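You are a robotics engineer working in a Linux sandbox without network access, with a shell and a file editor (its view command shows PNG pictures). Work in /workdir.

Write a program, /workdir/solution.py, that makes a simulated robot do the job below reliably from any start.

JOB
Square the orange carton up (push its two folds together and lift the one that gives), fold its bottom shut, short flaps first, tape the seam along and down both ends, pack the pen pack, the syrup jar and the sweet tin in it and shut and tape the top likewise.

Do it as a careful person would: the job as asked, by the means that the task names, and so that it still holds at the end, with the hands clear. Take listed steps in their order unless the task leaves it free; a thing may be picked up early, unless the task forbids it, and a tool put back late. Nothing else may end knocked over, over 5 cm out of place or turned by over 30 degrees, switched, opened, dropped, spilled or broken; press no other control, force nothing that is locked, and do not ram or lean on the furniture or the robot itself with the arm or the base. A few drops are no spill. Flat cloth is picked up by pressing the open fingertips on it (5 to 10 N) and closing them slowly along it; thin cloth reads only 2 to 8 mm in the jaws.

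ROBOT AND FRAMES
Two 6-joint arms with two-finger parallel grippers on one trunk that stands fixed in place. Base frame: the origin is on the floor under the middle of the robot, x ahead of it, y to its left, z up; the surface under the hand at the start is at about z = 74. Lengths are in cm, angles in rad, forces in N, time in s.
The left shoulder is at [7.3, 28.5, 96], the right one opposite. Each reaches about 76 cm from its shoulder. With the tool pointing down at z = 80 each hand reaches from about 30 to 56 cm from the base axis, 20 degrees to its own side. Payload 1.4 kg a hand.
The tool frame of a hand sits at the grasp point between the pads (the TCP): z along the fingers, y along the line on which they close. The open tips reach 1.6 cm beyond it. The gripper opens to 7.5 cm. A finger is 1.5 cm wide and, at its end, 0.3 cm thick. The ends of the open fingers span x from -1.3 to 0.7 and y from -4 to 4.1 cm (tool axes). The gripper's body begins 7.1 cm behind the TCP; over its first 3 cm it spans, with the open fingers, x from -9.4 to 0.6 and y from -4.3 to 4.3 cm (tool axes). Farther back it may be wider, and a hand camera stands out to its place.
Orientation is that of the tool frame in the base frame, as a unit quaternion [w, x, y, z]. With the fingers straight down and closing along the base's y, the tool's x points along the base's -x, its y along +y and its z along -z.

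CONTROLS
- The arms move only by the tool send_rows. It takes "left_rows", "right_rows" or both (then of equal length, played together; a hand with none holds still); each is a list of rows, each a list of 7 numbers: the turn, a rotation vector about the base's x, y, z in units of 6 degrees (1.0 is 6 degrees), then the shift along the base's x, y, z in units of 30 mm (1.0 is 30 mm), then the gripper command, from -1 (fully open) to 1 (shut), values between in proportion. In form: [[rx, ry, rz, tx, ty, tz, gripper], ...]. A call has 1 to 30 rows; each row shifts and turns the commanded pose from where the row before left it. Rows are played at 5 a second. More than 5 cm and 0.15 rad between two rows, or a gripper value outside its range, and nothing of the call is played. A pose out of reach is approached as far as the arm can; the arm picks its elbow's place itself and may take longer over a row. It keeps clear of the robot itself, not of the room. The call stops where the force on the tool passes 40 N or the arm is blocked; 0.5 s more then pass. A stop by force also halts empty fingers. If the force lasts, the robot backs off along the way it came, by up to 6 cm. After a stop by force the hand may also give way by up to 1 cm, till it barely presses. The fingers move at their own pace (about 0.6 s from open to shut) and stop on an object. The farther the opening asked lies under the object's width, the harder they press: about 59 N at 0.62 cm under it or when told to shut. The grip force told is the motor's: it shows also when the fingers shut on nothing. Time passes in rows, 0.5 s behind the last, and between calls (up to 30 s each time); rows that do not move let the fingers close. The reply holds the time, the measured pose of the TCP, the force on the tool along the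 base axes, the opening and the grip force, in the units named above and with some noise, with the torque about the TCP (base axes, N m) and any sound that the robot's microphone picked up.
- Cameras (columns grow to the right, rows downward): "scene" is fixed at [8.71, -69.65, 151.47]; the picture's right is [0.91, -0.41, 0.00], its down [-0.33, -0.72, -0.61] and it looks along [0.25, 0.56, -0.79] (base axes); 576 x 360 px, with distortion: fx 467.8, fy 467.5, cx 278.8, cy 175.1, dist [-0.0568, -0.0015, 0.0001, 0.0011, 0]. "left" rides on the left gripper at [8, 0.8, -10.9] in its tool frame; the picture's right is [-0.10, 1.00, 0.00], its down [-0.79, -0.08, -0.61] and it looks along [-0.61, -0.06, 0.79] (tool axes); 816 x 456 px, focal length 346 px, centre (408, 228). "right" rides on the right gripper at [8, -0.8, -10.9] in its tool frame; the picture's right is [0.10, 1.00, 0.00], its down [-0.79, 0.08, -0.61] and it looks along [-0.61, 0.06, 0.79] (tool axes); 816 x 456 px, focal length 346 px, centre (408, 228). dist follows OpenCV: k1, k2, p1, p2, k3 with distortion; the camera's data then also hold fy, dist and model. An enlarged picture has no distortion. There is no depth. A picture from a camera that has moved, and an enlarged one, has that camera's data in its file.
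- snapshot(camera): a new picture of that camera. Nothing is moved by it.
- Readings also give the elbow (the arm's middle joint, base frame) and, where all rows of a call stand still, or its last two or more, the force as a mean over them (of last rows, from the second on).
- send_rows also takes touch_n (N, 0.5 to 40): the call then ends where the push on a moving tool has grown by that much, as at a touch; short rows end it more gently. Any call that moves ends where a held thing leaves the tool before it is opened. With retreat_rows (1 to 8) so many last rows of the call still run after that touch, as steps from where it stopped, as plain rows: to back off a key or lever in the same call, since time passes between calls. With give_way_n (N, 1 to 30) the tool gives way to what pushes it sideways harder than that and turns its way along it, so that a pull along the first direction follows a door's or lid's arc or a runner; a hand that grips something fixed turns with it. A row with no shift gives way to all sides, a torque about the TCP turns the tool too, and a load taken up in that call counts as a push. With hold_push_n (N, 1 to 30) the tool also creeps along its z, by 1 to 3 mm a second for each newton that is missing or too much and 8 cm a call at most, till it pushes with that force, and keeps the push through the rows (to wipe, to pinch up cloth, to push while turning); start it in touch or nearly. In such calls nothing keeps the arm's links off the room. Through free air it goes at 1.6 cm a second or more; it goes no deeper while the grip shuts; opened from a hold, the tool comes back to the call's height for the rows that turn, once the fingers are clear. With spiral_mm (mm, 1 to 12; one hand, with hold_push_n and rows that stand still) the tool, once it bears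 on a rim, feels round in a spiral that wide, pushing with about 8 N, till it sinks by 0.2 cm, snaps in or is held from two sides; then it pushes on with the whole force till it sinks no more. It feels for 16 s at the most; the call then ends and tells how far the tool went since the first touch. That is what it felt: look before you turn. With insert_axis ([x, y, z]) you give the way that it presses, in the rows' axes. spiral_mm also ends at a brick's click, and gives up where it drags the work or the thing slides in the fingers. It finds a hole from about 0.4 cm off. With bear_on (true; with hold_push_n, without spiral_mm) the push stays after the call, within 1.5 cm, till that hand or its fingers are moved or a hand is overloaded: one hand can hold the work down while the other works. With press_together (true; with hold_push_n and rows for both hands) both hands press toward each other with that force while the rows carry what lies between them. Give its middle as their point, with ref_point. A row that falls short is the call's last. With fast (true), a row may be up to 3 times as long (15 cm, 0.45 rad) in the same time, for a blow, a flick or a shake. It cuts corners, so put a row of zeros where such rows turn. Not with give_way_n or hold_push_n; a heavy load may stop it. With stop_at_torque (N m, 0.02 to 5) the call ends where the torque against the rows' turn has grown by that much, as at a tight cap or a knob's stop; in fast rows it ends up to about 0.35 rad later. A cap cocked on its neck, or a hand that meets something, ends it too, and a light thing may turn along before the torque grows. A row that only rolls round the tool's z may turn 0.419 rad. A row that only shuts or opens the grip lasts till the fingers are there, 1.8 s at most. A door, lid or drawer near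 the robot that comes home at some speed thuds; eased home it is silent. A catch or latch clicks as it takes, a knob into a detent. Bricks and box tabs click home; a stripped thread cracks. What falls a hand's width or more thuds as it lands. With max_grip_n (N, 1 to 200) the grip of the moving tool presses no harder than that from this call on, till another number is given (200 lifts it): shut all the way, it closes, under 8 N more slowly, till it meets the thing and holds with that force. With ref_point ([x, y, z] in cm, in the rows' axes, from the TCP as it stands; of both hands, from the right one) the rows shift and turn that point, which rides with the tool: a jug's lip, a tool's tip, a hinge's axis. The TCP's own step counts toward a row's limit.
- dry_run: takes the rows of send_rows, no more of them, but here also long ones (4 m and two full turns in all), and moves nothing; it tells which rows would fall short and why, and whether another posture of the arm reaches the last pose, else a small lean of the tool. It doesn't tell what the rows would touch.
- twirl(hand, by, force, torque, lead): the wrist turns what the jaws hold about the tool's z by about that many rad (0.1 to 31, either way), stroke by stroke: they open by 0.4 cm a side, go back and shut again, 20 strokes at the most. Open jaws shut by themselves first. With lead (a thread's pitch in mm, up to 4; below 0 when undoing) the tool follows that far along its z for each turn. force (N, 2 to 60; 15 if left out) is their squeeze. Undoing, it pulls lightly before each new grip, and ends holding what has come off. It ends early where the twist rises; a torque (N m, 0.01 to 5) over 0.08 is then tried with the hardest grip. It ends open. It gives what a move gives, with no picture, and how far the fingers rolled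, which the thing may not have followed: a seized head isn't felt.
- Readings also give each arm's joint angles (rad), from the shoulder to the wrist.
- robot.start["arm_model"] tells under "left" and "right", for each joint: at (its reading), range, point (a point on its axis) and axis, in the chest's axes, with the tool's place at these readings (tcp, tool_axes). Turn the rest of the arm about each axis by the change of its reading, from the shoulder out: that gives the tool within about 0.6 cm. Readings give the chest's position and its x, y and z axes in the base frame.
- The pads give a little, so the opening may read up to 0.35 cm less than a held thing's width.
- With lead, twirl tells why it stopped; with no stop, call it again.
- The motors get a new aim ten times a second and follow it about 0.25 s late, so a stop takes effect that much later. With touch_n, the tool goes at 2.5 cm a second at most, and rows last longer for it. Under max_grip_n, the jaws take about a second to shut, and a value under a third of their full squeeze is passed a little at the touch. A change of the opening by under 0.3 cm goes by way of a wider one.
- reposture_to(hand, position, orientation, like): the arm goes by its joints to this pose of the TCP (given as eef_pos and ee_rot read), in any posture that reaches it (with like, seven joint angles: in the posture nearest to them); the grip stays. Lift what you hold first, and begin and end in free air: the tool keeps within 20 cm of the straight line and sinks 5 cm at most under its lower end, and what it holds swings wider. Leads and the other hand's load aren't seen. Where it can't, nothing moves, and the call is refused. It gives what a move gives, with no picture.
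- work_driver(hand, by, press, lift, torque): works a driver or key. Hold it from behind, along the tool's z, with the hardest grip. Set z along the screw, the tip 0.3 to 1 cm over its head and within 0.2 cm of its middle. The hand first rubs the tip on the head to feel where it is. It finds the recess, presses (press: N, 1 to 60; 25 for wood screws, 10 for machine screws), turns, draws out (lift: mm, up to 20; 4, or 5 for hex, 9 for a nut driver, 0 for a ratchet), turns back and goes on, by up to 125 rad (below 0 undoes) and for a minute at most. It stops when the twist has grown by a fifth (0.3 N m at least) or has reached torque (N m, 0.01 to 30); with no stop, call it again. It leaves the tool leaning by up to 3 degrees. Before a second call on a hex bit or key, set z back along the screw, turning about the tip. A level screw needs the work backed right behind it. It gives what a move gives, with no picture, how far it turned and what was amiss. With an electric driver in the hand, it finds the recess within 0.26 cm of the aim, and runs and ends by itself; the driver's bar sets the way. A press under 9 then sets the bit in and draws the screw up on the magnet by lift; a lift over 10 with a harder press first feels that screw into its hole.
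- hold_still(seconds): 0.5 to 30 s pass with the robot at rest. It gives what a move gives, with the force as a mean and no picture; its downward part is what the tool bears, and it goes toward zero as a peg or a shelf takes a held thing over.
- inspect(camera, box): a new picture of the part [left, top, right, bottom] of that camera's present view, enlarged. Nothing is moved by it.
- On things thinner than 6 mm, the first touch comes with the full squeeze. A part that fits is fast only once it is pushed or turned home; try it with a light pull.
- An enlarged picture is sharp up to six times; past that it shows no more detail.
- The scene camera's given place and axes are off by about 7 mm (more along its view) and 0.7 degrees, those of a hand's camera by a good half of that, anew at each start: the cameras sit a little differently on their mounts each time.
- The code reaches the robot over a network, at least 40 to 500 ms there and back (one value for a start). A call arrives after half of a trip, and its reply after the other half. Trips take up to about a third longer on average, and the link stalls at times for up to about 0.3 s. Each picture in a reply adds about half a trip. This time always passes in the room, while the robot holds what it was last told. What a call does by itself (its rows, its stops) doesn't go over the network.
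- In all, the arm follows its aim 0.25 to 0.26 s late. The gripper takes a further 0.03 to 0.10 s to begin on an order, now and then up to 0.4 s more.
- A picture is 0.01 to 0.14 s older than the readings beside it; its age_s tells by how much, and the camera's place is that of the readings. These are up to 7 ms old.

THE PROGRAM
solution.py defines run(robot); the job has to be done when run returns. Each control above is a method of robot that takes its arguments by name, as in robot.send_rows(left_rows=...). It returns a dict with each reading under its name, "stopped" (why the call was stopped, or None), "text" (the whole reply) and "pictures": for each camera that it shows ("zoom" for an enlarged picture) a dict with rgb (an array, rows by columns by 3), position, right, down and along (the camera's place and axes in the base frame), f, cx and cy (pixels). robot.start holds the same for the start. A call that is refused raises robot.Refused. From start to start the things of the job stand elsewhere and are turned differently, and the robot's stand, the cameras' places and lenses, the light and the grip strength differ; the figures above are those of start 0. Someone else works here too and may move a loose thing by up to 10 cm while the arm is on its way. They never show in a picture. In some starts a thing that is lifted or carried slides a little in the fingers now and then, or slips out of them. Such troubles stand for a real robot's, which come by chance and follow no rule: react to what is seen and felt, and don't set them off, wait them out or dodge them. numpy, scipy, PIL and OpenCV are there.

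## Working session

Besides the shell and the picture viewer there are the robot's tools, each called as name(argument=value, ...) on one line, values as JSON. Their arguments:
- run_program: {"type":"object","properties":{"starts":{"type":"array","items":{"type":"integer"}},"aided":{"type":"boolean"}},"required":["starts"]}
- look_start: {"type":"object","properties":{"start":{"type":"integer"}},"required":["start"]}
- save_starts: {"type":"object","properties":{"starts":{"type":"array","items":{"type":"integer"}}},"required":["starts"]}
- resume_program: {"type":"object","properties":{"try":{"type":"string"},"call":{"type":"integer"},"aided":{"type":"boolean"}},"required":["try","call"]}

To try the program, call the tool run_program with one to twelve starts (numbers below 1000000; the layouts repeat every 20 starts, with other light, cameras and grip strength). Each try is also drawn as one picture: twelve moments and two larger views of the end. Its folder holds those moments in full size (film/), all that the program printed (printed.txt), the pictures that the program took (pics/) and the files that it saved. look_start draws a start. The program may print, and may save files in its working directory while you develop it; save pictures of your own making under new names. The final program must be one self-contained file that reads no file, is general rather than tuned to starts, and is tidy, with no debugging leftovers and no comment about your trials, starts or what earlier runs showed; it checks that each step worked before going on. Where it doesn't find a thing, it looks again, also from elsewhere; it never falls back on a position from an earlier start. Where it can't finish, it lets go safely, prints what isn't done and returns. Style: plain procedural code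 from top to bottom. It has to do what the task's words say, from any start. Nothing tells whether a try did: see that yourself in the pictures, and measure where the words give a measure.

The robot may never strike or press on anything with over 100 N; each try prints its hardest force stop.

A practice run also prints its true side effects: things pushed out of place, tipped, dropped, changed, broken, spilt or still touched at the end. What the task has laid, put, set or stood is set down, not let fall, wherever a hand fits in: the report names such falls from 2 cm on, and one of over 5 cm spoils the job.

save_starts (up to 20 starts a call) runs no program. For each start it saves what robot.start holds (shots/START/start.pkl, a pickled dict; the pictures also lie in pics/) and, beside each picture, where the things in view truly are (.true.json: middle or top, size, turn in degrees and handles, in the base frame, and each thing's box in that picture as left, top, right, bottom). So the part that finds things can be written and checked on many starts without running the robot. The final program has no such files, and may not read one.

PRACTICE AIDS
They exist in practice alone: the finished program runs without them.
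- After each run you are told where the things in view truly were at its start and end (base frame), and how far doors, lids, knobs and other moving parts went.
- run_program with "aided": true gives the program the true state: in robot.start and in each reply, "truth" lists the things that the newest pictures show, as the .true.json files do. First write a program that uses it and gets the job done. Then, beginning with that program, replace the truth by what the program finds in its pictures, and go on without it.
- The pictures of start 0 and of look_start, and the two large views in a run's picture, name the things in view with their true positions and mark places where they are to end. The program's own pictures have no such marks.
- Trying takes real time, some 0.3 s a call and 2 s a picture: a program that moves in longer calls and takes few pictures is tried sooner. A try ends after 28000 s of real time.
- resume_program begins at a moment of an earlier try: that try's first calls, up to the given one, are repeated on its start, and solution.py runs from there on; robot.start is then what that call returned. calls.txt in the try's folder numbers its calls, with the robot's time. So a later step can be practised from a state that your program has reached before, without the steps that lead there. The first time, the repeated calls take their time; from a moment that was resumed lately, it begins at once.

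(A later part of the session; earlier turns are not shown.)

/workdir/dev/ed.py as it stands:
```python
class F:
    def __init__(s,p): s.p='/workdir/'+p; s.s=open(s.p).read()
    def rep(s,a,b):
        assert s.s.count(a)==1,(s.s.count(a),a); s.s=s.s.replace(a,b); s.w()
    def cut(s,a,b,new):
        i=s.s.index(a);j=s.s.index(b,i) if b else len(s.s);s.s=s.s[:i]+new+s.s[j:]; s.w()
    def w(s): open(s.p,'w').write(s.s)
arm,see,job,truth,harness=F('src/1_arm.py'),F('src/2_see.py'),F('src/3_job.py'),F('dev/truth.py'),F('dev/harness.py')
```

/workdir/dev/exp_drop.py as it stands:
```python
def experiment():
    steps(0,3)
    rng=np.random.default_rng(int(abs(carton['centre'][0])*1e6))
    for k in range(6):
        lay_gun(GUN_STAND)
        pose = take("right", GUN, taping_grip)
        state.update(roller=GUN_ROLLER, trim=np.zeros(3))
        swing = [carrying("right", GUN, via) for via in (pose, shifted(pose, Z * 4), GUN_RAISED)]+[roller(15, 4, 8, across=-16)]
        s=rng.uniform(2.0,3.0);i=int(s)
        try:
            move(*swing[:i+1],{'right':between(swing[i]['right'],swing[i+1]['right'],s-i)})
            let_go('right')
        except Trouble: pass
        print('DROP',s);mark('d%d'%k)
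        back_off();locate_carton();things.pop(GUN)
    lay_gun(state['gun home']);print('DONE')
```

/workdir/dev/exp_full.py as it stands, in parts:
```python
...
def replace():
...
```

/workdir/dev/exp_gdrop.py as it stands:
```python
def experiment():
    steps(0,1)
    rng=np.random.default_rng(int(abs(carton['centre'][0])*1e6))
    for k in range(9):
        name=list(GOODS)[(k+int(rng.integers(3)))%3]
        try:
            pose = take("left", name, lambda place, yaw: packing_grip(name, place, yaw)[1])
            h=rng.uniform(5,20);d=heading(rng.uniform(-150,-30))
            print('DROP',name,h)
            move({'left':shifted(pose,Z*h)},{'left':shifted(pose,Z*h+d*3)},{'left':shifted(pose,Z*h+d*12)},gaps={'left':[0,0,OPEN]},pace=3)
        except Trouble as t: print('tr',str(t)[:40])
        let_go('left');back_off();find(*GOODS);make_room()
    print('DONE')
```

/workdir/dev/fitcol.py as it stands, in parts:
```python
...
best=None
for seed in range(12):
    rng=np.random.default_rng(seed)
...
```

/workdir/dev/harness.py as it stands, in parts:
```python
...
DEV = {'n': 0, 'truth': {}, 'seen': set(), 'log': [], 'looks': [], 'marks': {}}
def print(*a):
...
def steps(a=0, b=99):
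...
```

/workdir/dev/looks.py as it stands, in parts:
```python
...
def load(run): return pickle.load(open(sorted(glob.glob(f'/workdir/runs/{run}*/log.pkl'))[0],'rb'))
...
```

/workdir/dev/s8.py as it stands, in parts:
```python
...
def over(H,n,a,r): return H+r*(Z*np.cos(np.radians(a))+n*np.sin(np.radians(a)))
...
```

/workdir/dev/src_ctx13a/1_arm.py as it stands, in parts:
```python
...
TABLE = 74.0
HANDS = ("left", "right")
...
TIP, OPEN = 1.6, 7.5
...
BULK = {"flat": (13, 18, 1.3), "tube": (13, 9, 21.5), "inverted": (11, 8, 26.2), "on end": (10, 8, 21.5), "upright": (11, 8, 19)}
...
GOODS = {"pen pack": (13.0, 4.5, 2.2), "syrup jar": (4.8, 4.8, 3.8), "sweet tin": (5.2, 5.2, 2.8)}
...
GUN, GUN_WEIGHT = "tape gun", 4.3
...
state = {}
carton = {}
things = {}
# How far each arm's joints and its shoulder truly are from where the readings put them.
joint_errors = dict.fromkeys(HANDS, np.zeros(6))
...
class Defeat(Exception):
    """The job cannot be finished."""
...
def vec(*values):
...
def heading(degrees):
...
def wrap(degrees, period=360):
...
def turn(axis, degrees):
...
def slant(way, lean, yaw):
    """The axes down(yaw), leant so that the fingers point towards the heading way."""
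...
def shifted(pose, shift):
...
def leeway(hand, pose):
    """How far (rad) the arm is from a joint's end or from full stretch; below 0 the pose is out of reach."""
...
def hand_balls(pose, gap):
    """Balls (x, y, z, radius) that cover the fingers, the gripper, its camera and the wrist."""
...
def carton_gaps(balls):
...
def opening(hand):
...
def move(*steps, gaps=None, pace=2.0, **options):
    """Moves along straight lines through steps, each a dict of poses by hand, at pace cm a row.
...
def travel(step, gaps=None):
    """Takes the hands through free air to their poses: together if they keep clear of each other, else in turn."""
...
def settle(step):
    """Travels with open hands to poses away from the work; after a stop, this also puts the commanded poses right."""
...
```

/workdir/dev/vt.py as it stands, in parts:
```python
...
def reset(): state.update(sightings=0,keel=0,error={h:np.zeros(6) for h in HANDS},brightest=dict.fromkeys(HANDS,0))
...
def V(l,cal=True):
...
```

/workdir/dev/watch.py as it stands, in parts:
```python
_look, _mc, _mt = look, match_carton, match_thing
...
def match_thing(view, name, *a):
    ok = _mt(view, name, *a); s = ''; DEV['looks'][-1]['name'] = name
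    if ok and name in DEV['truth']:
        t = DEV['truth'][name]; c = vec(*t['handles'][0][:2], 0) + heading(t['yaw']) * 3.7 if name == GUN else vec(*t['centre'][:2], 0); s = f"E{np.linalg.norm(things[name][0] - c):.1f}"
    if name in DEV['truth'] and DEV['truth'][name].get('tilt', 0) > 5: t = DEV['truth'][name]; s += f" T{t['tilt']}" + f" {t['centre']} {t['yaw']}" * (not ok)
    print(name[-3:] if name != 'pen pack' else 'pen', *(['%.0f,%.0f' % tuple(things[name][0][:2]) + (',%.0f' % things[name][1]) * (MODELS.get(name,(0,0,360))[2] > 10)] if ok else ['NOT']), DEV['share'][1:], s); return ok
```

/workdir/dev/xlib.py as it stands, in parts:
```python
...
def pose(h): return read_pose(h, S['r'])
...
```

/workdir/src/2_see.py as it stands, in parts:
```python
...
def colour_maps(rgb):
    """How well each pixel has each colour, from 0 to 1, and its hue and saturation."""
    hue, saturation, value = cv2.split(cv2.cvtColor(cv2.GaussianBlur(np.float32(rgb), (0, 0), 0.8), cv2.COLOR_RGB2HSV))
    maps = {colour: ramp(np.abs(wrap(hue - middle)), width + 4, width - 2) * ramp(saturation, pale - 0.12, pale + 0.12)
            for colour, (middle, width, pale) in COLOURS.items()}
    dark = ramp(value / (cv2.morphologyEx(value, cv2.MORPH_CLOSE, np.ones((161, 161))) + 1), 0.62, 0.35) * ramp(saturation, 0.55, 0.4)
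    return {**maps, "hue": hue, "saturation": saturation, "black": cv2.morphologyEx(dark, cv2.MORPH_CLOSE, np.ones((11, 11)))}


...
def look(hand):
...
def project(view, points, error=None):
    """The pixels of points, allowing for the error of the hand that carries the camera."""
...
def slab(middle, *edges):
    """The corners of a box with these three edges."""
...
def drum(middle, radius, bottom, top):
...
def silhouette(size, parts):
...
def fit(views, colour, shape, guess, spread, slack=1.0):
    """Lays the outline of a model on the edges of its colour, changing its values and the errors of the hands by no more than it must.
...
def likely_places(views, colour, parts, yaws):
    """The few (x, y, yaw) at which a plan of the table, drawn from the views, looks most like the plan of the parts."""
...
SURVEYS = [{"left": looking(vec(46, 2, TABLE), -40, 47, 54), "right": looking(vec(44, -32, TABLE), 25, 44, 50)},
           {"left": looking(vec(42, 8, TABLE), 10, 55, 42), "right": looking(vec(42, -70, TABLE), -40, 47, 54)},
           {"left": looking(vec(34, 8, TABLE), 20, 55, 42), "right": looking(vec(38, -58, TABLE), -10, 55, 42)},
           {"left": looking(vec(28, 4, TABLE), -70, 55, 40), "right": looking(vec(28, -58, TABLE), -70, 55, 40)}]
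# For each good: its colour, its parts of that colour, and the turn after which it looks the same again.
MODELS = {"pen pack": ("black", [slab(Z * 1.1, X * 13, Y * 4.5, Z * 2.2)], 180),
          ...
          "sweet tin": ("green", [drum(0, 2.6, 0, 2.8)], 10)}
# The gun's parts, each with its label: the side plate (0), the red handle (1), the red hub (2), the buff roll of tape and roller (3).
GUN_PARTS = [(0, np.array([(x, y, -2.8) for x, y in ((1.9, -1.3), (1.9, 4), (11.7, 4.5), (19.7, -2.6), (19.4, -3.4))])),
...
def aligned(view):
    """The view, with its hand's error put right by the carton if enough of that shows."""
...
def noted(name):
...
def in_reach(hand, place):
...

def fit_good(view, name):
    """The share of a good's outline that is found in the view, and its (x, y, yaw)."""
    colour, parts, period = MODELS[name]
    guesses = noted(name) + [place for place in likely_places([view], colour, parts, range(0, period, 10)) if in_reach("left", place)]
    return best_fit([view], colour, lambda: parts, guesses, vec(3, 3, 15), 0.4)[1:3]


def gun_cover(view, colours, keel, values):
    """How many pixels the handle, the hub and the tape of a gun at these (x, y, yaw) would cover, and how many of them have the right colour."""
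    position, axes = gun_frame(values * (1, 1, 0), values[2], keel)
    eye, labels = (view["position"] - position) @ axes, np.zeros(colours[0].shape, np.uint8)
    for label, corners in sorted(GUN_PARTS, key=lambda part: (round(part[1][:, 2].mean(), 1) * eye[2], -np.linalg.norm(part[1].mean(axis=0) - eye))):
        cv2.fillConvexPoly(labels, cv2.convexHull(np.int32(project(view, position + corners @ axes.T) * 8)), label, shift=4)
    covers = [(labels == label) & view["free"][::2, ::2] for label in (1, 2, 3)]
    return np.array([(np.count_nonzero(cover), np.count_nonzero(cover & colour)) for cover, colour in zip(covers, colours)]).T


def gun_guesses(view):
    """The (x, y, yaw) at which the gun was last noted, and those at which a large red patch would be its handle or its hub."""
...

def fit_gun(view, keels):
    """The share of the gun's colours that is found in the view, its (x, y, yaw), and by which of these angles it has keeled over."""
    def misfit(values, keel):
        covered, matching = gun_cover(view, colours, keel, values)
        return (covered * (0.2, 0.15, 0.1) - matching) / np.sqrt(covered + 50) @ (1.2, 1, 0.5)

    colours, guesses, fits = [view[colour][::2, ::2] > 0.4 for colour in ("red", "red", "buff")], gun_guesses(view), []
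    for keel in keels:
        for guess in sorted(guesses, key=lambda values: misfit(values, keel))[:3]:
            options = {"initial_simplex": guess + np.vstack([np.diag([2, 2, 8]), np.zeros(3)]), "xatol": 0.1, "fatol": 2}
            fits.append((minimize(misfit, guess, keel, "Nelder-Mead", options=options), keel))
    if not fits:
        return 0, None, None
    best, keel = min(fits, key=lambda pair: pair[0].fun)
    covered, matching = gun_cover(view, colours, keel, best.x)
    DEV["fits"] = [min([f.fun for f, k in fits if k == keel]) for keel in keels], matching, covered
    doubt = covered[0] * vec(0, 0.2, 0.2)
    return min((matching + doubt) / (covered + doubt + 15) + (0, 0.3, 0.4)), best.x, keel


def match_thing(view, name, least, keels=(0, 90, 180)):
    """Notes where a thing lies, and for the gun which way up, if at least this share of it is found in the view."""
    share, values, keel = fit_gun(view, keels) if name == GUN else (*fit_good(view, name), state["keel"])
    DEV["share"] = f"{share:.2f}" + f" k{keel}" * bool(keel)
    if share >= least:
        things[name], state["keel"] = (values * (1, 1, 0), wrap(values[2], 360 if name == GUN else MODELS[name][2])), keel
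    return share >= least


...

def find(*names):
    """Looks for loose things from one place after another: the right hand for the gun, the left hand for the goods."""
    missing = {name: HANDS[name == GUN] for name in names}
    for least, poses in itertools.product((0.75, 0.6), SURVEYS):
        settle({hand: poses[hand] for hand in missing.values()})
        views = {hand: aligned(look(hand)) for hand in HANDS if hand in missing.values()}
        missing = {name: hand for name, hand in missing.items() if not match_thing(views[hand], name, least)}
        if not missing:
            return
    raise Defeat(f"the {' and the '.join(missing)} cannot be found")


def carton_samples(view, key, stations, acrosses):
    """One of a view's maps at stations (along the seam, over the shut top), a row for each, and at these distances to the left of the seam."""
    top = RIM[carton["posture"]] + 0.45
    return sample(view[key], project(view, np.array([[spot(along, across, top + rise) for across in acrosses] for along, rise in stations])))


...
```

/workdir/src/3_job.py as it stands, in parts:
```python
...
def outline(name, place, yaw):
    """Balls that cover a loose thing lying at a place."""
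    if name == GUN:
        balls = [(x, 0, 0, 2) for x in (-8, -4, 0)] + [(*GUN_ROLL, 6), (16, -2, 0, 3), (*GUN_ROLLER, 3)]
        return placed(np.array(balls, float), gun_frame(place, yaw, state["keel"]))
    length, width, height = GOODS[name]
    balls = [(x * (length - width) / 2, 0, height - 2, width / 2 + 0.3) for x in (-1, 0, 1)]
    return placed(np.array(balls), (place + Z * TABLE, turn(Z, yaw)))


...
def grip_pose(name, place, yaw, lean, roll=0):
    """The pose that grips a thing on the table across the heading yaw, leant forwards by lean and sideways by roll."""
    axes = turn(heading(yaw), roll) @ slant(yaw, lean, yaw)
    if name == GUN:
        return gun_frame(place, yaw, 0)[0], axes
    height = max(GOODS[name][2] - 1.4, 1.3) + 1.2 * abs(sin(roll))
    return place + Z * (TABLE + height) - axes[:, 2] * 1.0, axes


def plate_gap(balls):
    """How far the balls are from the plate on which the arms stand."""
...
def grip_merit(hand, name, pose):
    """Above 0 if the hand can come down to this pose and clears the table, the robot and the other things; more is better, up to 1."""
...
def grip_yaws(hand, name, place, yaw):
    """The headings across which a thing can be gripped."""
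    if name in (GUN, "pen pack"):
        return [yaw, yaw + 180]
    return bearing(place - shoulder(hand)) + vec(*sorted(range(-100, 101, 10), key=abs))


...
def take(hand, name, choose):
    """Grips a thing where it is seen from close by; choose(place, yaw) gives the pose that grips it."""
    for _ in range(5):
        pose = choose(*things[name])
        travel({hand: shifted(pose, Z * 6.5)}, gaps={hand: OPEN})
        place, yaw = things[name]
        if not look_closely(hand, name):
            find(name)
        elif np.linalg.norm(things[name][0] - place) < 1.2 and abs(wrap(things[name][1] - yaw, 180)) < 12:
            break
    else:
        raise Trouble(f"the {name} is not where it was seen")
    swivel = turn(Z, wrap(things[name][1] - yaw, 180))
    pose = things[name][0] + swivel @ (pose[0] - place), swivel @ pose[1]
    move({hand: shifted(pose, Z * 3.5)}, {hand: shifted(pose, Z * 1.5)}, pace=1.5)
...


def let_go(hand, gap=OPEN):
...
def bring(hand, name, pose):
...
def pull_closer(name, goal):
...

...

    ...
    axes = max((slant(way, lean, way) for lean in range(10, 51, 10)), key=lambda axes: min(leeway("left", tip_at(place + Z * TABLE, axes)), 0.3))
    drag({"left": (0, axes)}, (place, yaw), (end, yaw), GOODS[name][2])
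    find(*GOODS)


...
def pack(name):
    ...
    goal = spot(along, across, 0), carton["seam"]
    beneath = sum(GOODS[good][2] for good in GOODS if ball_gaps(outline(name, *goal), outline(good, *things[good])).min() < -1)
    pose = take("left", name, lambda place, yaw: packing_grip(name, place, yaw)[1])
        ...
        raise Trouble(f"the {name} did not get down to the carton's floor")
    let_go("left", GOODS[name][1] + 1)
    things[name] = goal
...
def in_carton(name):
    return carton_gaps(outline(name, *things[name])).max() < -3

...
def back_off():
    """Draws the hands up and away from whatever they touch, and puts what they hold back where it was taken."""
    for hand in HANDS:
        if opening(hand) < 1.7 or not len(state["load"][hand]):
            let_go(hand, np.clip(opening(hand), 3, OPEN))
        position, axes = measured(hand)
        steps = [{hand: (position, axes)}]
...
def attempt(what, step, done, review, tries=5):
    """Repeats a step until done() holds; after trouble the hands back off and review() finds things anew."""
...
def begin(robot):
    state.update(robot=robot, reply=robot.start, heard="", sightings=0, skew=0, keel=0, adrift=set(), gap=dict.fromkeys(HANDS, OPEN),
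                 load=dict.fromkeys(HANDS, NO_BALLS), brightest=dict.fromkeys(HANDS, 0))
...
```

View /workdir/v/a.png

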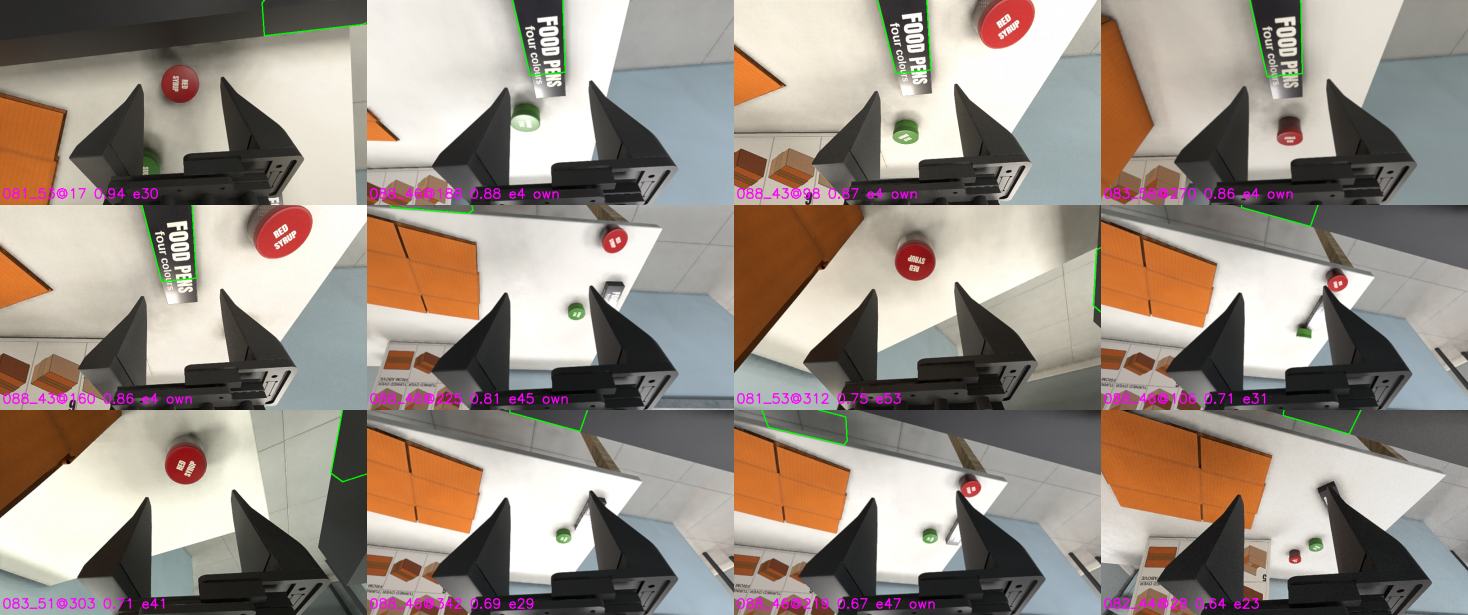

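```bash
cd /workdir && cat > /tmp/b.py <<'E'
from ed import *
arm.rep('''things = {}
''','''# The (place, yaw) of each loose thing, the angle by which it has keeled over, and those that may have fallen.
things = {}
keels = dict.fromkeys([*GOODS, GUN], 0)
fallen = set()
''')
see.cut('# For each good: its colour','# The gun\'s parts','''# For each good: its colour, its part of that colour from its middle, and the turn after which it looks the same again.
MODELS = {"pen pack": ("black", slab(0, X * 13, Y * 4.5, Z * 2.2), 180),
          "syrup jar": ("red", drum(0, 2.4, 0.6, 1.9), 10),
          "sweet tin": ("green", drum(0, 2.6, -1.4, 1.4), 10)}
''')
see.cut('def fit_good','def gun_cover','''def size_of(name, keel):
    length, width, height = GOODS[name]
    return (length, height, width) if keel == 90 else (length, width, height)


def fit_good(view, name, keel):
    """A score for comparing fits, the share of a good's outline that is found in the view, and its (x, y, yaw).

    A fit counts for less if most of it is out of sight, or if it has no print on it.
    """
    colour, part, period = MODELS[name]
    parts, period = [part @ turn(X, keel).T + Z * size_of(name, keel)[2] / 2], 360 if keel == 90 else period
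    fits = [(0, 0, None)]
    for guess in noted(name) + [place for place in likely_places([view], colour, parts, range(0, period, 15)) if in_reach("left", place)]:
        score, share, (x, y, yaw), _ = fit([view], colour, lambda: parts, guess, vec(3, 3, 15), 0.4)
        corners = np.float32(project(view, parts[0] @ turn(Z, yaw).T + vec(x, y, TABLE)))
        covered = view["print"][view["free"] & (silhouette(view["free"].shape, [corners]) > 0)]
        shown, printed = len(covered) / cv2.contourArea(cv2.convexHull(corners)), covered.sum() / (len(covered) + 1)
        trust = min(0.5 + shown, 1) * (min(0.6 + 8 * printed, 1) if colour == "black" else 1)
        DEV.setdefault("feat", {})[x] = shown, printed
        fits.append((score * trust, share * trust, vec(x, y, wrap(yaw, period))))
    return max(fits, key=lambda match: match[0])


''')
see.rep('''    return {**maps, "hue": hue, "saturation": saturation, "black": cv2.morphologyEx(dark, cv2.MORPH_CLOSE, np.ones((11, 11)))}''',
'''    return {**maps, "hue": hue, "saturation": saturation, "black": cv2.morphologyEx(dark, cv2.MORPH_CLOSE, np.ones((11, 11))),
            "print": value > 1.3 * cv2.morphologyEx(value, cv2.MORPH_OPEN, np.ones((11, 11))) + 10}''')
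see.rep('from 0 to 1, and its hue and saturation."""','from 0 to 1; its hue and saturation; and whether it is part of some light print."""')
see.cut('def fit_gun','def find(','''def fit_gun(view, keel):
    """A score for comparing fits, the share of the gun's colours that is found in the view, and its (x, y, yaw)."""
    def misfit(values):
        covered, matching = gun_cover(view, colours, keel, values)
        return (covered * (0.2, 0.15, 0.1) - matching) / np.sqrt(covered + 50) @ (1.2, 1, 0.5)

    colours, simplex = [view[colour][::2, ::2] > 0.4 for colour in ("red", "red", "buff")], np.vstack([np.diag([2, 2, 8]), np.zeros(3)])
    fits = [minimize(misfit, guess, method="Nelder-Mead", options={"initial_simplex": guess + simplex, "xatol": 0.1, "fatol": 2})
            for guess in sorted(gun_guesses(view), key=misfit)[:3]]
    if not fits:
        return 0, 0, None
    best = min(fits, key=lambda match: match.fun)
    covered, matching = gun_cover(view, colours, keel, best.x)
    doubt = covered[0] * vec(0, 0.2, 0.2)
    return -best.fun, min((matching + doubt) / (covered + doubt + 15) + (0, 0.3, 0.4)), vec(*best.x[:2], wrap(best.x[2]))


def match_thing(view, name, least):
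    """Notes where a thing lies, and which way up, if at least this share of it is found in the view."""
    fits = {keel: fit_gun(view, keel) if name == GUN else fit_good(view, name, keel) for keel in ((0, 90, 180) if name in fallen else (0,))}
    keel = max(fits, key=lambda keel: fits[keel][0])
    _, share, values = fits[keel]
    DEV["share"] = f"{share:.2f}" + f" k{keel}" * bool(keel); DEV["fits"] = fits
    if share >= least:
        things[name], keels[name] = (values * (1, 1, 0), values[2]), keel
    return share >= least


def look_closely(hand, name):
    return match_thing(look(hand), name, 0.5)


''')
job.s=job.s.replace('state["keel"]','keels[GUN]');job.w()
job.rep('length, width, height = GOODS[name]','length, width, height = size_of(name, keels[name])')
job.rep('height = max(GOODS[name][2] - 1.4, 1.3)','height = max(size_of(name, keels[name])[2] - 1.4, 1.3)')
job.rep('''    if name in (GUN, "pen pack"):
''','''    if name in (GUN, "pen pack") or keels[name] == 90:
''')
job.rep('(end, yaw), GOODS[name][2])','(end, yaw), size_of(name, keels[name])[2])')
job.rep('let_go("left", GOODS[name][1] + 1)','let_go("left", size_of(name, keels[name])[1] + 1)')
job.rep('beneath = sum(GOODS[good][2] for','beneath = sum(size_of(good, keels[good])[2] for')
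job.rep('''    return carton_gaps(outline(name, *things[name])).max() < -3''','''    return np.all(np.abs((things[name][0] - carton["centre"]) @ turn(Z, carton["seam"])) < BULK["upright"])''')
job.rep('''        travel({hand: shifted(pose, Z * 6.5)}, gaps={hand: OPEN})
''','''        # The camera sees both ends of the pen pack only from a little behind it.
        behind = np.clip(plate_gap(hand_balls(pose, OPEN)) - 4, 0, 2.5) * (name == "pen pack")
        travel({hand: shifted(pose, pose[1][:, 0] * (behind, behind, 0) + Z * 6.5)}, gaps={hand: OPEN})
''')
job.rep('''    for hand in HANDS:
        if opening(hand) < 1.7 or''','''    for hand in HANDS:
        if len(state["load"][hand]):
            fallen.add(state["origin"][0])
        if opening(hand) < 1.7 or''')
job.rep('skew=0, keel=0, ','skew=0, ')
E
./py /tmp/b.py; cat > dev/vgood.py <<'E'
from vt import *
from multiprocessing import Pool
S=pickle.load(open('/tmp/goodset.pkl','rb'))
def one(i):
    l=S[i];carton.update(l['carton']);reset();v=V(l);close=l['kind']=='look_closely';R=[]
    if not close: v=aligned(v)
    for n in GOODS:
        things.clear();things.update(l['things']);fallen.clear()
        if len(sys.argv)>1:
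            fallen.add(n)
            if close and l.get('name')!=n: continue
        if not match_thing(v,n,.01): continue
        t=l['truth'][n];k=keels[n];_,s,val=DEV['fits'][k];vis,pr=DEV['feat'][val[0]]
        R.append(dict(i=i,tag=l['tag'],close=close,own=l.get('name')==n,n=n,s=s,vis=vis,pr=pr,k=k,fits=DEV['fits'],e=np.linalg.norm(val[:2]-t['centre'][:2]),tilt=t.get('tilt',0),seen=n in l['seen'],val=val))
    return R
R=sum(Pool(2).map(one,range(len(S))),[]);pickle.dump(R,open('/tmp/R.pkl','wb'))
for n in GOODS:
    for c in (0,1):
        A=[x for x in R if x['n']==n and x['close']==c and (x['s']>=.45 or c and x['own'] and x['e']<2)]
        F=[x for x in A if x['e']>(2 if c else 3.5)];T=[x for x in A if x['e']<=(2 if c else 3.5) and (x['own'] or not c)]
        print(n,c,len(T),'true pct',*[k+str(np.round(np.percentile([x[k] for x in T],(0,5,25,50,95,100))*100).astype(int)) for k in('s','vis','pr')],'keels',{(a,b):sum((x['tilt']>60)==a and x['k']==b for x in T) for a in (0,1) for b in (0,90,180)} if len(sys.argv)>1 else '')
        print('   false',len(F),' '.join('%d/v%d/p%d/e%d'%(x['s']*100,x['vis']*100,x['pr']*100,x['e'])+'k'*(x['k']>0) for x in sorted(F,key=lambda x:-x['s'])[:20]))
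E
time ./py dev/vgood.py;  time ./py dev/vgood.py 1
```

```text
pen pack 0 105 true pct s[48 56 67 75 94 96] vis[ 19  35  64 102 104 105] pr[ 1  8 14 19 35 39] keels 
   false 0 
pen pack 1 84 true pct s[47 64 77 80 97 97] vis[ 28  66  87  94 102 102] pr[11 15 23 27 31 37] keels 
   false 2 56/v63/p0/e30 48/v19/p22/e3
syrup jar 0 114 true pct s[57 69 85 88 92 93] vis[ 31  33  63 103 106 108] pr[ 0  0  0  1  8 12] keels 
   false 0 
syrup jar 1 48 true pct s[80 86 94 94 95 95] vis[102 102 102 102 102 102] pr[0 0 2 5 7 8] keels 
   false 1 46/v57/p0/e2
sweet tin 0 103 true pct s[45 46 64 81 89 90] vis[ 18  53  83 103 106 106] pr[ 0  0  0  4 10 12] keels 
   false 1 52/v106/p0/e4
sweet tin 1 60 true pct s[68 75 92 95 96 96] vis[ 78  93 101 102 102 102] pr[ 0  0  2  4  9 10] keels 
   false 0 
pen pack 0 107 true pct s[48 57 66 75 94 96] vis[ 19  35  63 102 104 105] pr[ 1  7 13 19 35 39] keels {(0, 0): 103, (0, 90): 4, (0, 180): 0, (1, 0): 0, (1, 90): 0, (1, 180): 0}
   false 1 47/v43/p3/e25k
pen pack 1 84 true pct s[47 64 77 80 97 97] vis[ 28  66  87  94 102 102] pr[11 15 23 27 31 37] keels {(0, 0): 83, (0, 90): 1, (0, 180): 0, (1, 0): 0, (1, 90): 0, (1, 180): 0}
   false 1 48/v19/p22/e3
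syrup jar 0 114 true pct s[57 72 86 88 92 93] vis[ 31  37  73 103 106 108] pr[ 0  0  0  1  8 12] keels {(0, 0): 97, (0, 90): 6, (0, 180): 11, (1, 0): 0, (1, 90): 0, (1, 180): 0}
   false 0 
syrup jar 1 48 true pct s[80 86 94 94 95 95] vis[102 102 102 102 102 102] pr[0 0 2 5 7 8] keels {(0, 0): 48, (0, 90): 0, (0, 180): 0, (1, 0): 0, (1, 90): 0, (1, 180): 0}
   false 0 
sweet tin 0 108 true pct s[45 48 67 84 89 90] vis[ 20  51  93 104 106 107] pr[ 0  0  0  4 11 12] keels {(0, 0): 73, (0, 90): 19, (0, 180): 0, (1, 0): 3, (1, 90): 13, (1, 180): 0}
   false 1 52/v106/p0/e4
sweet tin 1 62 true pct s[51 73 92 95 96 96] vis[ 78  86 100 102 102 102] pr[ 0  0  2  4  9 10] keels {(0, 0): 60, (0, 90): 0, (0, 180): 0, (1, 0): 0, (1, 90): 2, (1, 180): 0}
   false 0 
real	0m50.509s
user	1m38.300s
sys	0m0.322s

real	1m50.309s
user	3m33.194s
sys	0m0.377s
```

```bash
cd /workdir && cat > /tmp/b.py <<'E'
from ed import *
see.rep('''    """Notes where a thing lies, and which way up, if at least this share of it is found in the view."""''',
'''    """Notes where a thing lies, and which way up, if at least this share of it is found in the view. Returns the share."""''')
see.rep('''(values * (1, 1, 0), values[2]), keel
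    return share >= least''','''(values * (1, 1, 0), values[2]), keel
    return share''')
see.rep('return match_thing(look(hand), name, 0.5)','return match_thing(look(hand), name, RECOGNISED) >= RECOGNISED')
see.cut('def find(','def carton_samples','''def find(*names):
    """Looks for loose things from one place after another, and keeps the best sight of each. The right hand looks for the gun."""
    shares = dict.fromkeys(names, 0)
    for enough, poses in itertools.product((PLAIN, RECOGNISED), SURVEYS):
        missing = {name: HANDS[name == GUN] for name in names if shares[name] < enough}
        settle({hand: poses[hand] for hand in missing.values()})
        views = {hand: aligned(look(hand)) for hand in HANDS if hand in missing.values()}
        for name, hand in missing.items():
            shares[name] = max(shares[name], match_thing(views[hand], name, max(shares[name], RECOGNISED)))
    if min(shares.values()) < RECOGNISED:
        raise Defeat(f"the {min(shares, key=shares.get)} cannot be found")


''')
see.rep('''# For each good: its colour, its part''','''# The share of a thing that has to match for it to be recognised, and for it to be seen plainly.
RECOGNISED, PLAIN = 0.52, 0.75
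# For each good: its colour, its part''')
see.rep('fits.append((score * trust, share','fits.append((score * trust * (0.85 if keel else 1), share')
see.rep('if most of it is out of sight, or if it has no print on it.','if most of it is out of sight, if it is plain black without any print, or if it has keeled over.')
job.rep('''        place, yaw = things[name]
        if not look_closely(hand, name):
            find(name)
        elif np.linalg''','''        (place, yaw), keel = things[name], keels[name]
        if not look_closely(hand, name):
            find(name)
        elif keels[name] == keel and np.linalg''')
w=F('dev/watch.py');w.rep("ok = _mt(view, name, *a); s = ''","sh = _mt(view, name, *a); ok = sh >= a[0]; s = ''");w.rep("DEV['share'][1:], s); return ok","DEV['share'][1:], s); return sh")
F('dev/vgood.py').rep('if not match_thing(v,n,.01)','if match_thing(v,n,.01)<.01')
E
./py /tmp/b.py; ./py dev/vgood.py 1 | grep -o "keels.*"; sed -i 's/name=list(GOODS)\[.*/name=list(GOODS)[(1,2,2,1,2,0)[k%6]]/; s/range(9)/range(12)/' dev/exp_gdrop.py; python3 - <<'E'
p='/workdir/dev/exp_gdrop.py';s=open(p).read()
s=s.replace("""move({'left':shifted(pose,Z*h)},{'left':shifted(pose,Z*h+d*3)},{'left':shifted(pose,Z*h+d*12)},gaps={'left':[0,0,OPEN]},pace=3)""",
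"""move({'left':shifted(pose,Z*7)});y=rng.uniform(-60,0);p=(vec(44,4,TABLE+7+h/8),turn(heading(y),rng.choice([-1,1])*rng.uniform(45,65))@slant(y,25,y));travel({'left':p});fallen.add(name)""").replace('range(12)','range(6)').replace("steps(0,1)","steps(0,1);attempt('x', place_flat, flat_in_place, locate_carton)").replace('vec(44,4,','vec(41,12,')
open(p,'w').write(s)
E
./mk < dev/exp_gdrop.py
```

```text
keels {(0, 0): 105, (0, 90): 2, (0, 180): 0, (1, 0): 0, (1, 90): 0, (1, 180): 0}
keels {(0, 0): 84, (0, 90): 0, (0, 180): 0, (1, 0): 0, (1, 90): 0, (1, 180): 0}
keels {(0, 0): 110, (0, 90): 4, (0, 180): 0, (1, 0): 0, (1, 90): 0, (1, 180): 0}
keels {(0, 0): 48, (0, 90): 0, (0, 180): 0, (1, 0): 0, (1, 90): 0, (1, 180): 0}
keels {(0, 0): 89, (0, 90): 4, (0, 180): 0, (1, 0): 4, (1, 90): 12, (1, 180): 0}
keels {(0, 0): 60, (0, 90): 0, (0, 180): 0, (1, 0): 0, (1, 90): 2, (1, 180): 0}
```

run_program(starts=[43,52,58], aided=true)

```text
start 43: the program ran to its end; ended at 314 s after 188 calls; force stops 0; side effects: none; picture: runs/089_start43/film.png
truly, at the start (base frame, cm): orange carton middle [36.3, -14.2, 74.2], turned -74.0 degrees; pen pack middle [55.1, 28.9, 75.1], turned -26.0 degrees; orange carton inside top [31.6, -15.6, 81.8], turned -74.0 degrees; syrup jar middle [38.4, 11.5, 75.9], turned 105.0 degrees; sweet tin middle [37.2, 2.0, 75.4], turned 91.0 degrees; orange carton front bottom flap middle [27.3, -16.9, 74.2], turned to 0.0 degrees (shut 90.0, open 0.0); orange carton back bottom flap middle [31.6, -31.2, 75.1], turned to 0.0 degrees (shut 90.0, open 0.0); orange carton left bottom flap middle [26.9, -13.9, 74.8], turned to 0.0 degrees (shut 90.0, open 0.0); orange carton back wall middle [40.6, -28.6, 75.1], turned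 to 178.0 degrees (shut 90.0, open 0.0); orange carton left wall middle [35.5, -11.3, 74.8], turned to 2.0 degrees (shut 90.0, open 0.0); orange carton front top flap middle [45.3, -11.6, 74.2], turned to 0.0 degrees (shut 90.0, open 0.0); orange carton back top flap middle [49.6, -25.9, 75.1], turned to 0.0 degrees (shut 90.0, open 0.0); orange carton left top flap middle [44.1, -8.8, 74.8], turned to 0.0 degrees (shut 90.0, open 0.0); red tape gun middle [42.0, -46.2, 76.9], turned 2.0 degrees; leaflet middle [67.8, -12.1, 87.3], turned -94.0 degrees
truly, at the end (base frame, cm): orange carton middle [37.9, -3.8, 74.2], turned -87.0 degrees; pen pack middle [42.2, 20.6, 75.1], turned 1.0 degrees; orange carton inside top [32.9, -4.1, 81.8], turned -87.0 degrees; syrup jar middle [37.9, 28.5, 75.9], turned 145.0 degrees; sweet tin middle [57.5, 18.7, 75.4], turned 67.0 degrees; orange carton left top flap middle [46.7, -0.3, 74.8], turned to 0.4 degrees (shut 90.0, open 0.0); orange carton left wall middle [37.7, -0.8, 74.8], turned to 2.0 degrees (shut 90.0, open 0.0); orange carton front top flap middle [47.3, -3.3, 74.2], turned to 0.0 degrees (shut 90.0, open 0.0); orange carton left bottom flap middle [28.7, -1.3, 74.8], turned to 0.0 degrees (shut 90.0, open 0.0); orange carton front bottom flap middle [28.5, -4.3, 74.2], turned to 0.1 degrees (shut 90.0, open 0.0); red tape gun middle [42.0, -46.2, 76.9], turned 2.0 degrees; orange carton right bottom flap middle [29.9, -22.3, 74.4], turned to -0.0 degrees (shut 90.0, open 0.0); orange carton back bottom flap middle [29.4, -19.3, 75.1], turned to 0.0 degrees (shut 90.0, open 0.0); orange carton right wall middle [38.9, -21.8, 74.4], turned to 2.0 degrees (shut 90.0, open 0.0); orange carton back wall middle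 [38.7, -18.8, 75.1], turned to 178.0 degrees (shut 90.0, open 0.0); orange carton back top flap middle [48.1, -18.2, 75.1], turned to 0.0 degrees (shut 90.0, open 0.0)
truly, parts that move: orange carton front bottom flap turns from 90 (shut) to 0 (open) degrees: 0 at the start, 0 to 0.1 on the way, 0.1 at the end; orange carton back bottom flap turns from 90 (shut) to 0 (open) degrees: 0 at the start, 0 to 0 on the way, 0 at the end; orange carton left bottom flap turns from 90 (shut) to 0 (open) degrees: 0 at the start, 0 to 0 on the way, 0 at the end; orange carton back wall turns from 90 (shut) to 0 (open) degrees: 178 at the start, 178 to 178 on the way, 178 at the end; orange carton left wall turns from 90 (shut) to 0 (open) degrees: 2 at the start, 2 to 2 on the way, 2 at the end; orange carton front top flap turns from 90 (shut) to 0 (open) degrees: 0 at the start, -0.1 to 0 on the way, 0 at the end; orange carton back top flap turns from 90 (shut) to 0 (open) degrees: 0 at the start, 0 to 0 on the way, 0 at the end; orange carton left top flap turns from 90 (shut) to 0 (open) degrees: 0 at the start, 0 to 0.4 on the way, 0.4 at the end

start 52: the program ran to its end; ended at 370 s after 210 calls; force stops 0; side effects: none; picture: runs/089_start52/film.png
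truly, at the start (base frame, cm): orange carton middle [38.5, -15.9, 74.2], turned -87.0 degrees; pen pack middle [54.8, 3.8, 75.1], turned 80.0 degrees; orange carton inside top [33.5, -16.2, 81.8], turned -87.0 degrees; syrup jar middle [29.9, 9.2, 75.9], turned 95.0 degrees; sweet tin middle [37.8, 4.5, 75.4], turned 136.0 degrees; orange carton back wall middle [39.2, -30.9, 75.1], turned to 178.0 degrees (shut 90.0, open 0.0); orange carton back bottom flap middle [29.9, -31.4, 75.1], turned to 0.0 degrees (shut 90.0, open 0.0); orange carton right wall middle [39.4, -33.9, 74.4], turned to 2.0 degrees (shut 90.0, open 0.0); orange carton right bottom flap middle [30.4, -34.4, 74.4], turned to -0.0 degrees (shut 90.0, open 0.0); orange carton back top flap middle [48.6, -30.4, 75.1], turned to 0.0 degrees (shut 90.0, open 0.0); orange carton front bottom flap middle [29.1, -16.4, 74.2], turned to 0.0 degrees (shut 90.0, open 0.0); orange carton left wall middle [38.3, -12.9, 74.8], turned to 2.0 degrees (shut 90.0, open 0.0); orange carton left bottom flap middle [29.3, -13.4, 74.8], turned to 0.0 degrees (shut 90.0, open 0.0); orange carton front top flap middle [47.8, -15.5, 74.2], turned to 0.0 degrees (shut 90.0, open 0.0); orange carton left top flap middle [47.3, -12.5, 74.8], turned to 0.0 degrees (shut 90.0, open 0.0); leaflet middle [70.6, -27.7, 87.3], turned -91.0 degrees
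truly, at the end (base frame, cm): orange carton middle [38.6, -2.0, 74.2], turned -89.0 degrees; pen pack middle [44.2, 20.6, 75.1], turned 1.0 degrees; orange carton inside top [33.7, -2.0, 81.8], turned -89.0 degrees; syrup jar middle [30.2, 20.6, 75.9], turned -106.0 degrees; sweet tin middle [57.8, 20.5, 75.4], turned 141.0 degrees; orange carton left top flap middle [47.6, 1.2, 74.8], turned to 0.3 degrees (shut 90.0, open 0.0); orange carton left wall middle [38.6, 1.1, 74.8], turned to 2.0 degrees (shut 90.0, open 0.0); orange carton front top flap middle [48.0, -1.8, 74.2], turned to 0.0 degrees (shut 90.0, open 0.0); orange carton left bottom flap middle [29.6, 0.9, 74.8], turned to 0.0 degrees (shut 90.0, open 0.0); orange carton front bottom flap middle [29.2, -2.1, 74.2], turned to 0.1 degrees (shut 90.0, open 0.0); orange carton right bottom flap middle [29.9, -20.1, 74.4], turned to -0.0 degrees (shut 90.0, open 0.0); orange carton back bottom flap middle [29.4, -17.1, 75.1], turned to 0.0 degrees (shut 90.0, open 0.0); orange carton back top flap middle [48.2, -16.8, 75.1], turned to 0.0 degrees (shut 90.0, open 0.0); orange carton back wall middle [38.8, -16.9, 75.1], turned to 178.0 degrees (shut 90.0, open 0.0); orange carton right wall middle [38.9, -20.0, 74.4], turned to 2.0 degrees (shut 90.0, open 0.0); orange carton right top flap middle [47.9, -19.8, 74.4], turned to -0.0 degrees (shut 90.0, open 0.0)
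truly, parts that move: orange carton back wall turns from 90 (shut) to 0 (open) degrees: 178 at the start, 178 to 178 on the way, 178 at the end; orange carton back bottom flap turns from 90 (shut) to 0 (open) degrees: 0 at the start, 0 to 0 on the way, 0 at the end; orange carton right wall turns from 90 (shut) to 0 (open) degrees: 2 at the start, 2 to 2 on the way, 2 at the end; orange carton right bottom flap turns from 90 (shut) to 0 (open) degrees: -0 at the start, -0 to -0 on the way, -0 at the end; orange carton back top flap turns from 90 (shut) to 0 (open) degrees: 0 at the start, 0 to 0 on the way, 0 at the end; orange carton front bottom flap turns from 90 (shut) to 0 (open) degrees: 0 at the start, 0 to 0.1 on the way, 0.1 at the end; orange carton left wall turns from 90 (shut) to 0 (open) degrees: 2 at the start, 2 to 2 on the way, 2 at the end; orange carton left bottom flap turns from 90 (shut) to 0 (open) degrees: 0 at the start, 0 to 0 on the way, 0 at the end

start 58: the program ran to its end; ended at 289 s after 192 calls; force stops 0; side effects: none; picture: runs/089_start58/film.png
truly, at the start (base frame, cm): orange carton middle [33.8, -3.1, 74.2], turned -76.0 degrees; pen pack middle [52.5, 2.1, 75.1], turned -57.0 degrees; orange carton inside top [29.0, -4.3, 81.8], turned -76.0 degrees; syrup jar middle [55.7, 31.8, 75.9], turned -92.0 degrees; sweet tin middle [44.6, 18.7, 75.4], turned 117.0 degrees; orange carton left bottom flap middle [24.4, -2.4, 74.8], turned to 0.0 degrees (shut 90.0, open 0.0); orange carton front bottom flap middle [24.7, -5.4, 74.2], turned to 0.0 degrees (shut 90.0, open 0.0); orange carton left wall middle [33.1, -0.2, 74.8], turned to 2.0 degrees (shut 90.0, open 0.0); orange carton back bottom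 flap middle [28.4, -19.9, 75.1], turned to 0.0 degrees (shut 90.0, open 0.0); orange carton back wall middle [37.5, -17.6, 75.1], turned to 178.0 degrees (shut 90.0, open 0.0); orange carton left top flap middle [41.8, 2.0, 74.8], turned to 0.0 degrees (shut 90.0, open 0.0); orange carton front top flap middle [42.9, -0.8, 74.2], turned to 0.0 degrees (shut 90.0, open 0.0); orange carton back top flap middle [46.6, -15.3, 75.1], turned to 0.0 degrees (shut 90.0, open 0.0)
truly, at the end (base frame, cm): orange carton middle [37.7, -2.8, 74.2], turned -86.0 degrees; pen pack middle [42.4, 33.1, 75.1], turned 0.0 degrees; orange carton inside top [32.8, -3.1, 81.8], turned -86.0 degrees; syrup jar middle [38.3, 24.8, 75.9], turned -142.0 degrees; sweet tin middle [58.1, 32.3, 75.4], turned 19.0 degrees; red tape gun middle [40.1, -46.2, 76.9], turned 9.0 degrees; orange carton left top flap middle [46.5, 0.8, 74.8], turned to 0.0 degrees (shut 90.0, open 0.0); orange carton left wall middle [37.5, 0.2, 74.8], turned to 2.0 degrees (shut 90.0, open 0.0); orange carton right bottom flap middle [30.0, -21.3, 74.4], turned to -0.0 degrees (shut 90.0, open 0.0); orange carton front top flap middle [47.1, -2.2, 74.2], turned to 0.0 degrees (shut 90.0, open 0.0); orange carton back bottom flap middle [29.4, -18.4, 75.1], turned to 0.0 degrees (shut 90.0, open 0.0); orange carton left bottom flap middle [28.6, -0.4, 74.8], turned to 0.0 degrees (shut 90.0, open 0.0); orange carton right wall middle [38.9, -20.8, 74.4], turned to 2.0 degrees (shut 90.0, open 0.0); orange carton front bottom flap middle [28.4, -3.4, 74.2], turned to 0.1 degrees (shut 90.0, open 0.0); orange carton back wall middle [38.7, -17.7, 75.1], turned to 178.0 degrees (shut 90.0, open 0.0); orange carton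 right top flap middle [47.9, -20.1, 74.4], turned to -0.0 degrees (shut 90.0, open 0.0)
truly, parts that move: orange carton left bottom flap turns from 90 (shut) to 0 (open) degrees: 0 at the start, 0 to 0 on the way, 0 at the end; orange carton front bottom flap turns from 90 (shut) to 0 (open) degrees: 0 at the start, 0 to 0.1 on the way, 0.1 at the end; orange carton left wall turns from 90 (shut) to 0 (open) degrees: 2 at the start, 2 to 2 on the way, 2 at the end; orange carton back bottom flap turns from 90 (shut) to 0 (open) degrees: 0 at the start, 0 to 0 on the way, 0 at the end; orange carton back wall turns from 90 (shut) to 0 (open) degrees: 178 at the start, 178 to 178 on the way, 178 at the end; orange carton left top flap turns from 90 (shut) to 0 (open) degrees: 0 at the start, 0 to 0 on the way, 0 at the end; orange carton front top flap turns from 90 (shut) to 0 (open) degrees: 0 at the start, 0 to 0.1 on the way, 0 at the end; orange carton back top flap turns from 90 (shut) to 0 (open) degrees: 0 at the start, 0 to 0 on the way, 0 at the end
```

```bash
cd /workdir && for d in runs/089*; do echo "## $d"; grep -E "DROP|DONE|EXC|Trouble| T[0-9]|grip| k[0-9]| tr " $d/log.txt | grep -v '!' | sed -E 's/Trouble while trying to move the goods aside/TR/; s/grip [a-z]+ /G/; s/DROP [a-z]+ /DROP/; s/\[[-0-9., ]+\] [-0-9.]+//' | cut -c1-70 | tr '\n' '|' | cut -c1-1500; echo; done
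```

```text
## runs/089_start43
11 Gjar 4.66|21 Gtin 5.03|37 Gjar 4.66|37 DROPjar 6.45|54 Gjar 4.7|64 Gtin 5.03|64 DROPtin 9.42|79 Gtin 5.07|89 Gtin 5.07|89 DROPtin 11.89|104 Gtin 5.07|114 Gjar 4.7|114 DROPjar 6.72|131 Gjar 4.7|141 Gtin 5.07|141 DROPtin 18.69|156 Gtin 5.03|166 Gpack 4.44|166 DROPpack 6.38|183 Gpack 4.51|188 DONE|

## runs/089_start52
11 Gpack 4.58|21 Gjar 4.67|31 Gtin 5.05|47 Gjar 4.67|47 DROPjar 9.51|57 jar 41,11 .87 E0.1 T10|61 jar 41,11 .94 E0.3 T10|64 Gjar 4.7|74 Gtin 5.08|74 DROPtin 5.41|91 Gtin 5.08|101 Gtin 5.05|101 DROPtin 13.55|122 Gtin 5.05|132 Gjar 4.67|132 DROPjar 11.65|149 Gjar 4.67|159 Gtin 5.05|159 DROPtin 16.3|180 Gtin 5.08|190 Gpack 4.45|190 DROPpack 10.02|200 pen 41,10,-28 .76 E0.2 T6|202 pen 41,10,-28 .73 E0.0 T6|205 Gpack 4.55|210 DONE|

## runs/089_start58
15 Gpack 4.45|31 Gjar 4.69|31 DROPjar 7.73|50 Gjar 4.65|62 Gtin 5.04|62 DROPtin 5.64|79 Gtin 5.04|89 Gtin 5.03|89 DROPtin 12.62|106 Gtin 5.04|116 Gjar 4.67|116 DROPjar 12.7|133 Gjar 4.68|143 Gtin 5.03|143 DROPtin 18.44|153 tin 34,18 .91 E0.6 T180|157 tin 33,18 .95 E0.1 T180|160 Gtin 5.02|170 Gpack 4.45|170 DROPpack 6.21|180 pen NOT .34 k90 |180 tin 59,33 .91 E1.6 T180|187 Gpack 4.45|192 DONE|
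```

```bash
cd /workdir && cat > dev/exp_keel.py <<'E'
def experiment():
    steps(0,8)
    k=int(abs(carton['centre'][0])*1e6)%5
    if k<2:
        name=list(GOODS)[1+k];home=things[name];print('KEEL',name)
        try:
            P=[(min(grip_merit('left',name,a),grip_merit('left',name,b),leeway('left',shifted(b,Z*8))*6),a,b) for l0,l1 in((-35,47),(47,-35)) for w0 in range(-180,180,15) for w1 in range(-180,180,15)
               for a,b in [(grip_pose(name,home[0],w0,l0),shifted(grip_pose(name,home[0],w1,l1),Z*(1.4 if k else .3)))]]
            m,a,b=max(P,key=lambda p:p[0]);print('KEEL merit',m)
            if m>-.3:
                pose=take('left',name,lambda p,y:shifted(a,p-home[0]));move({'left':shifted(pose,Z*6)});bring('left',name,b)
        except Trouble as t: print('KEEL tr',str(t)[:50]);back_off()
        fallen.add(name);find(name)
    steps(9)
E
./mk < dev/exp_keel.py
```

```text
(no output)
```

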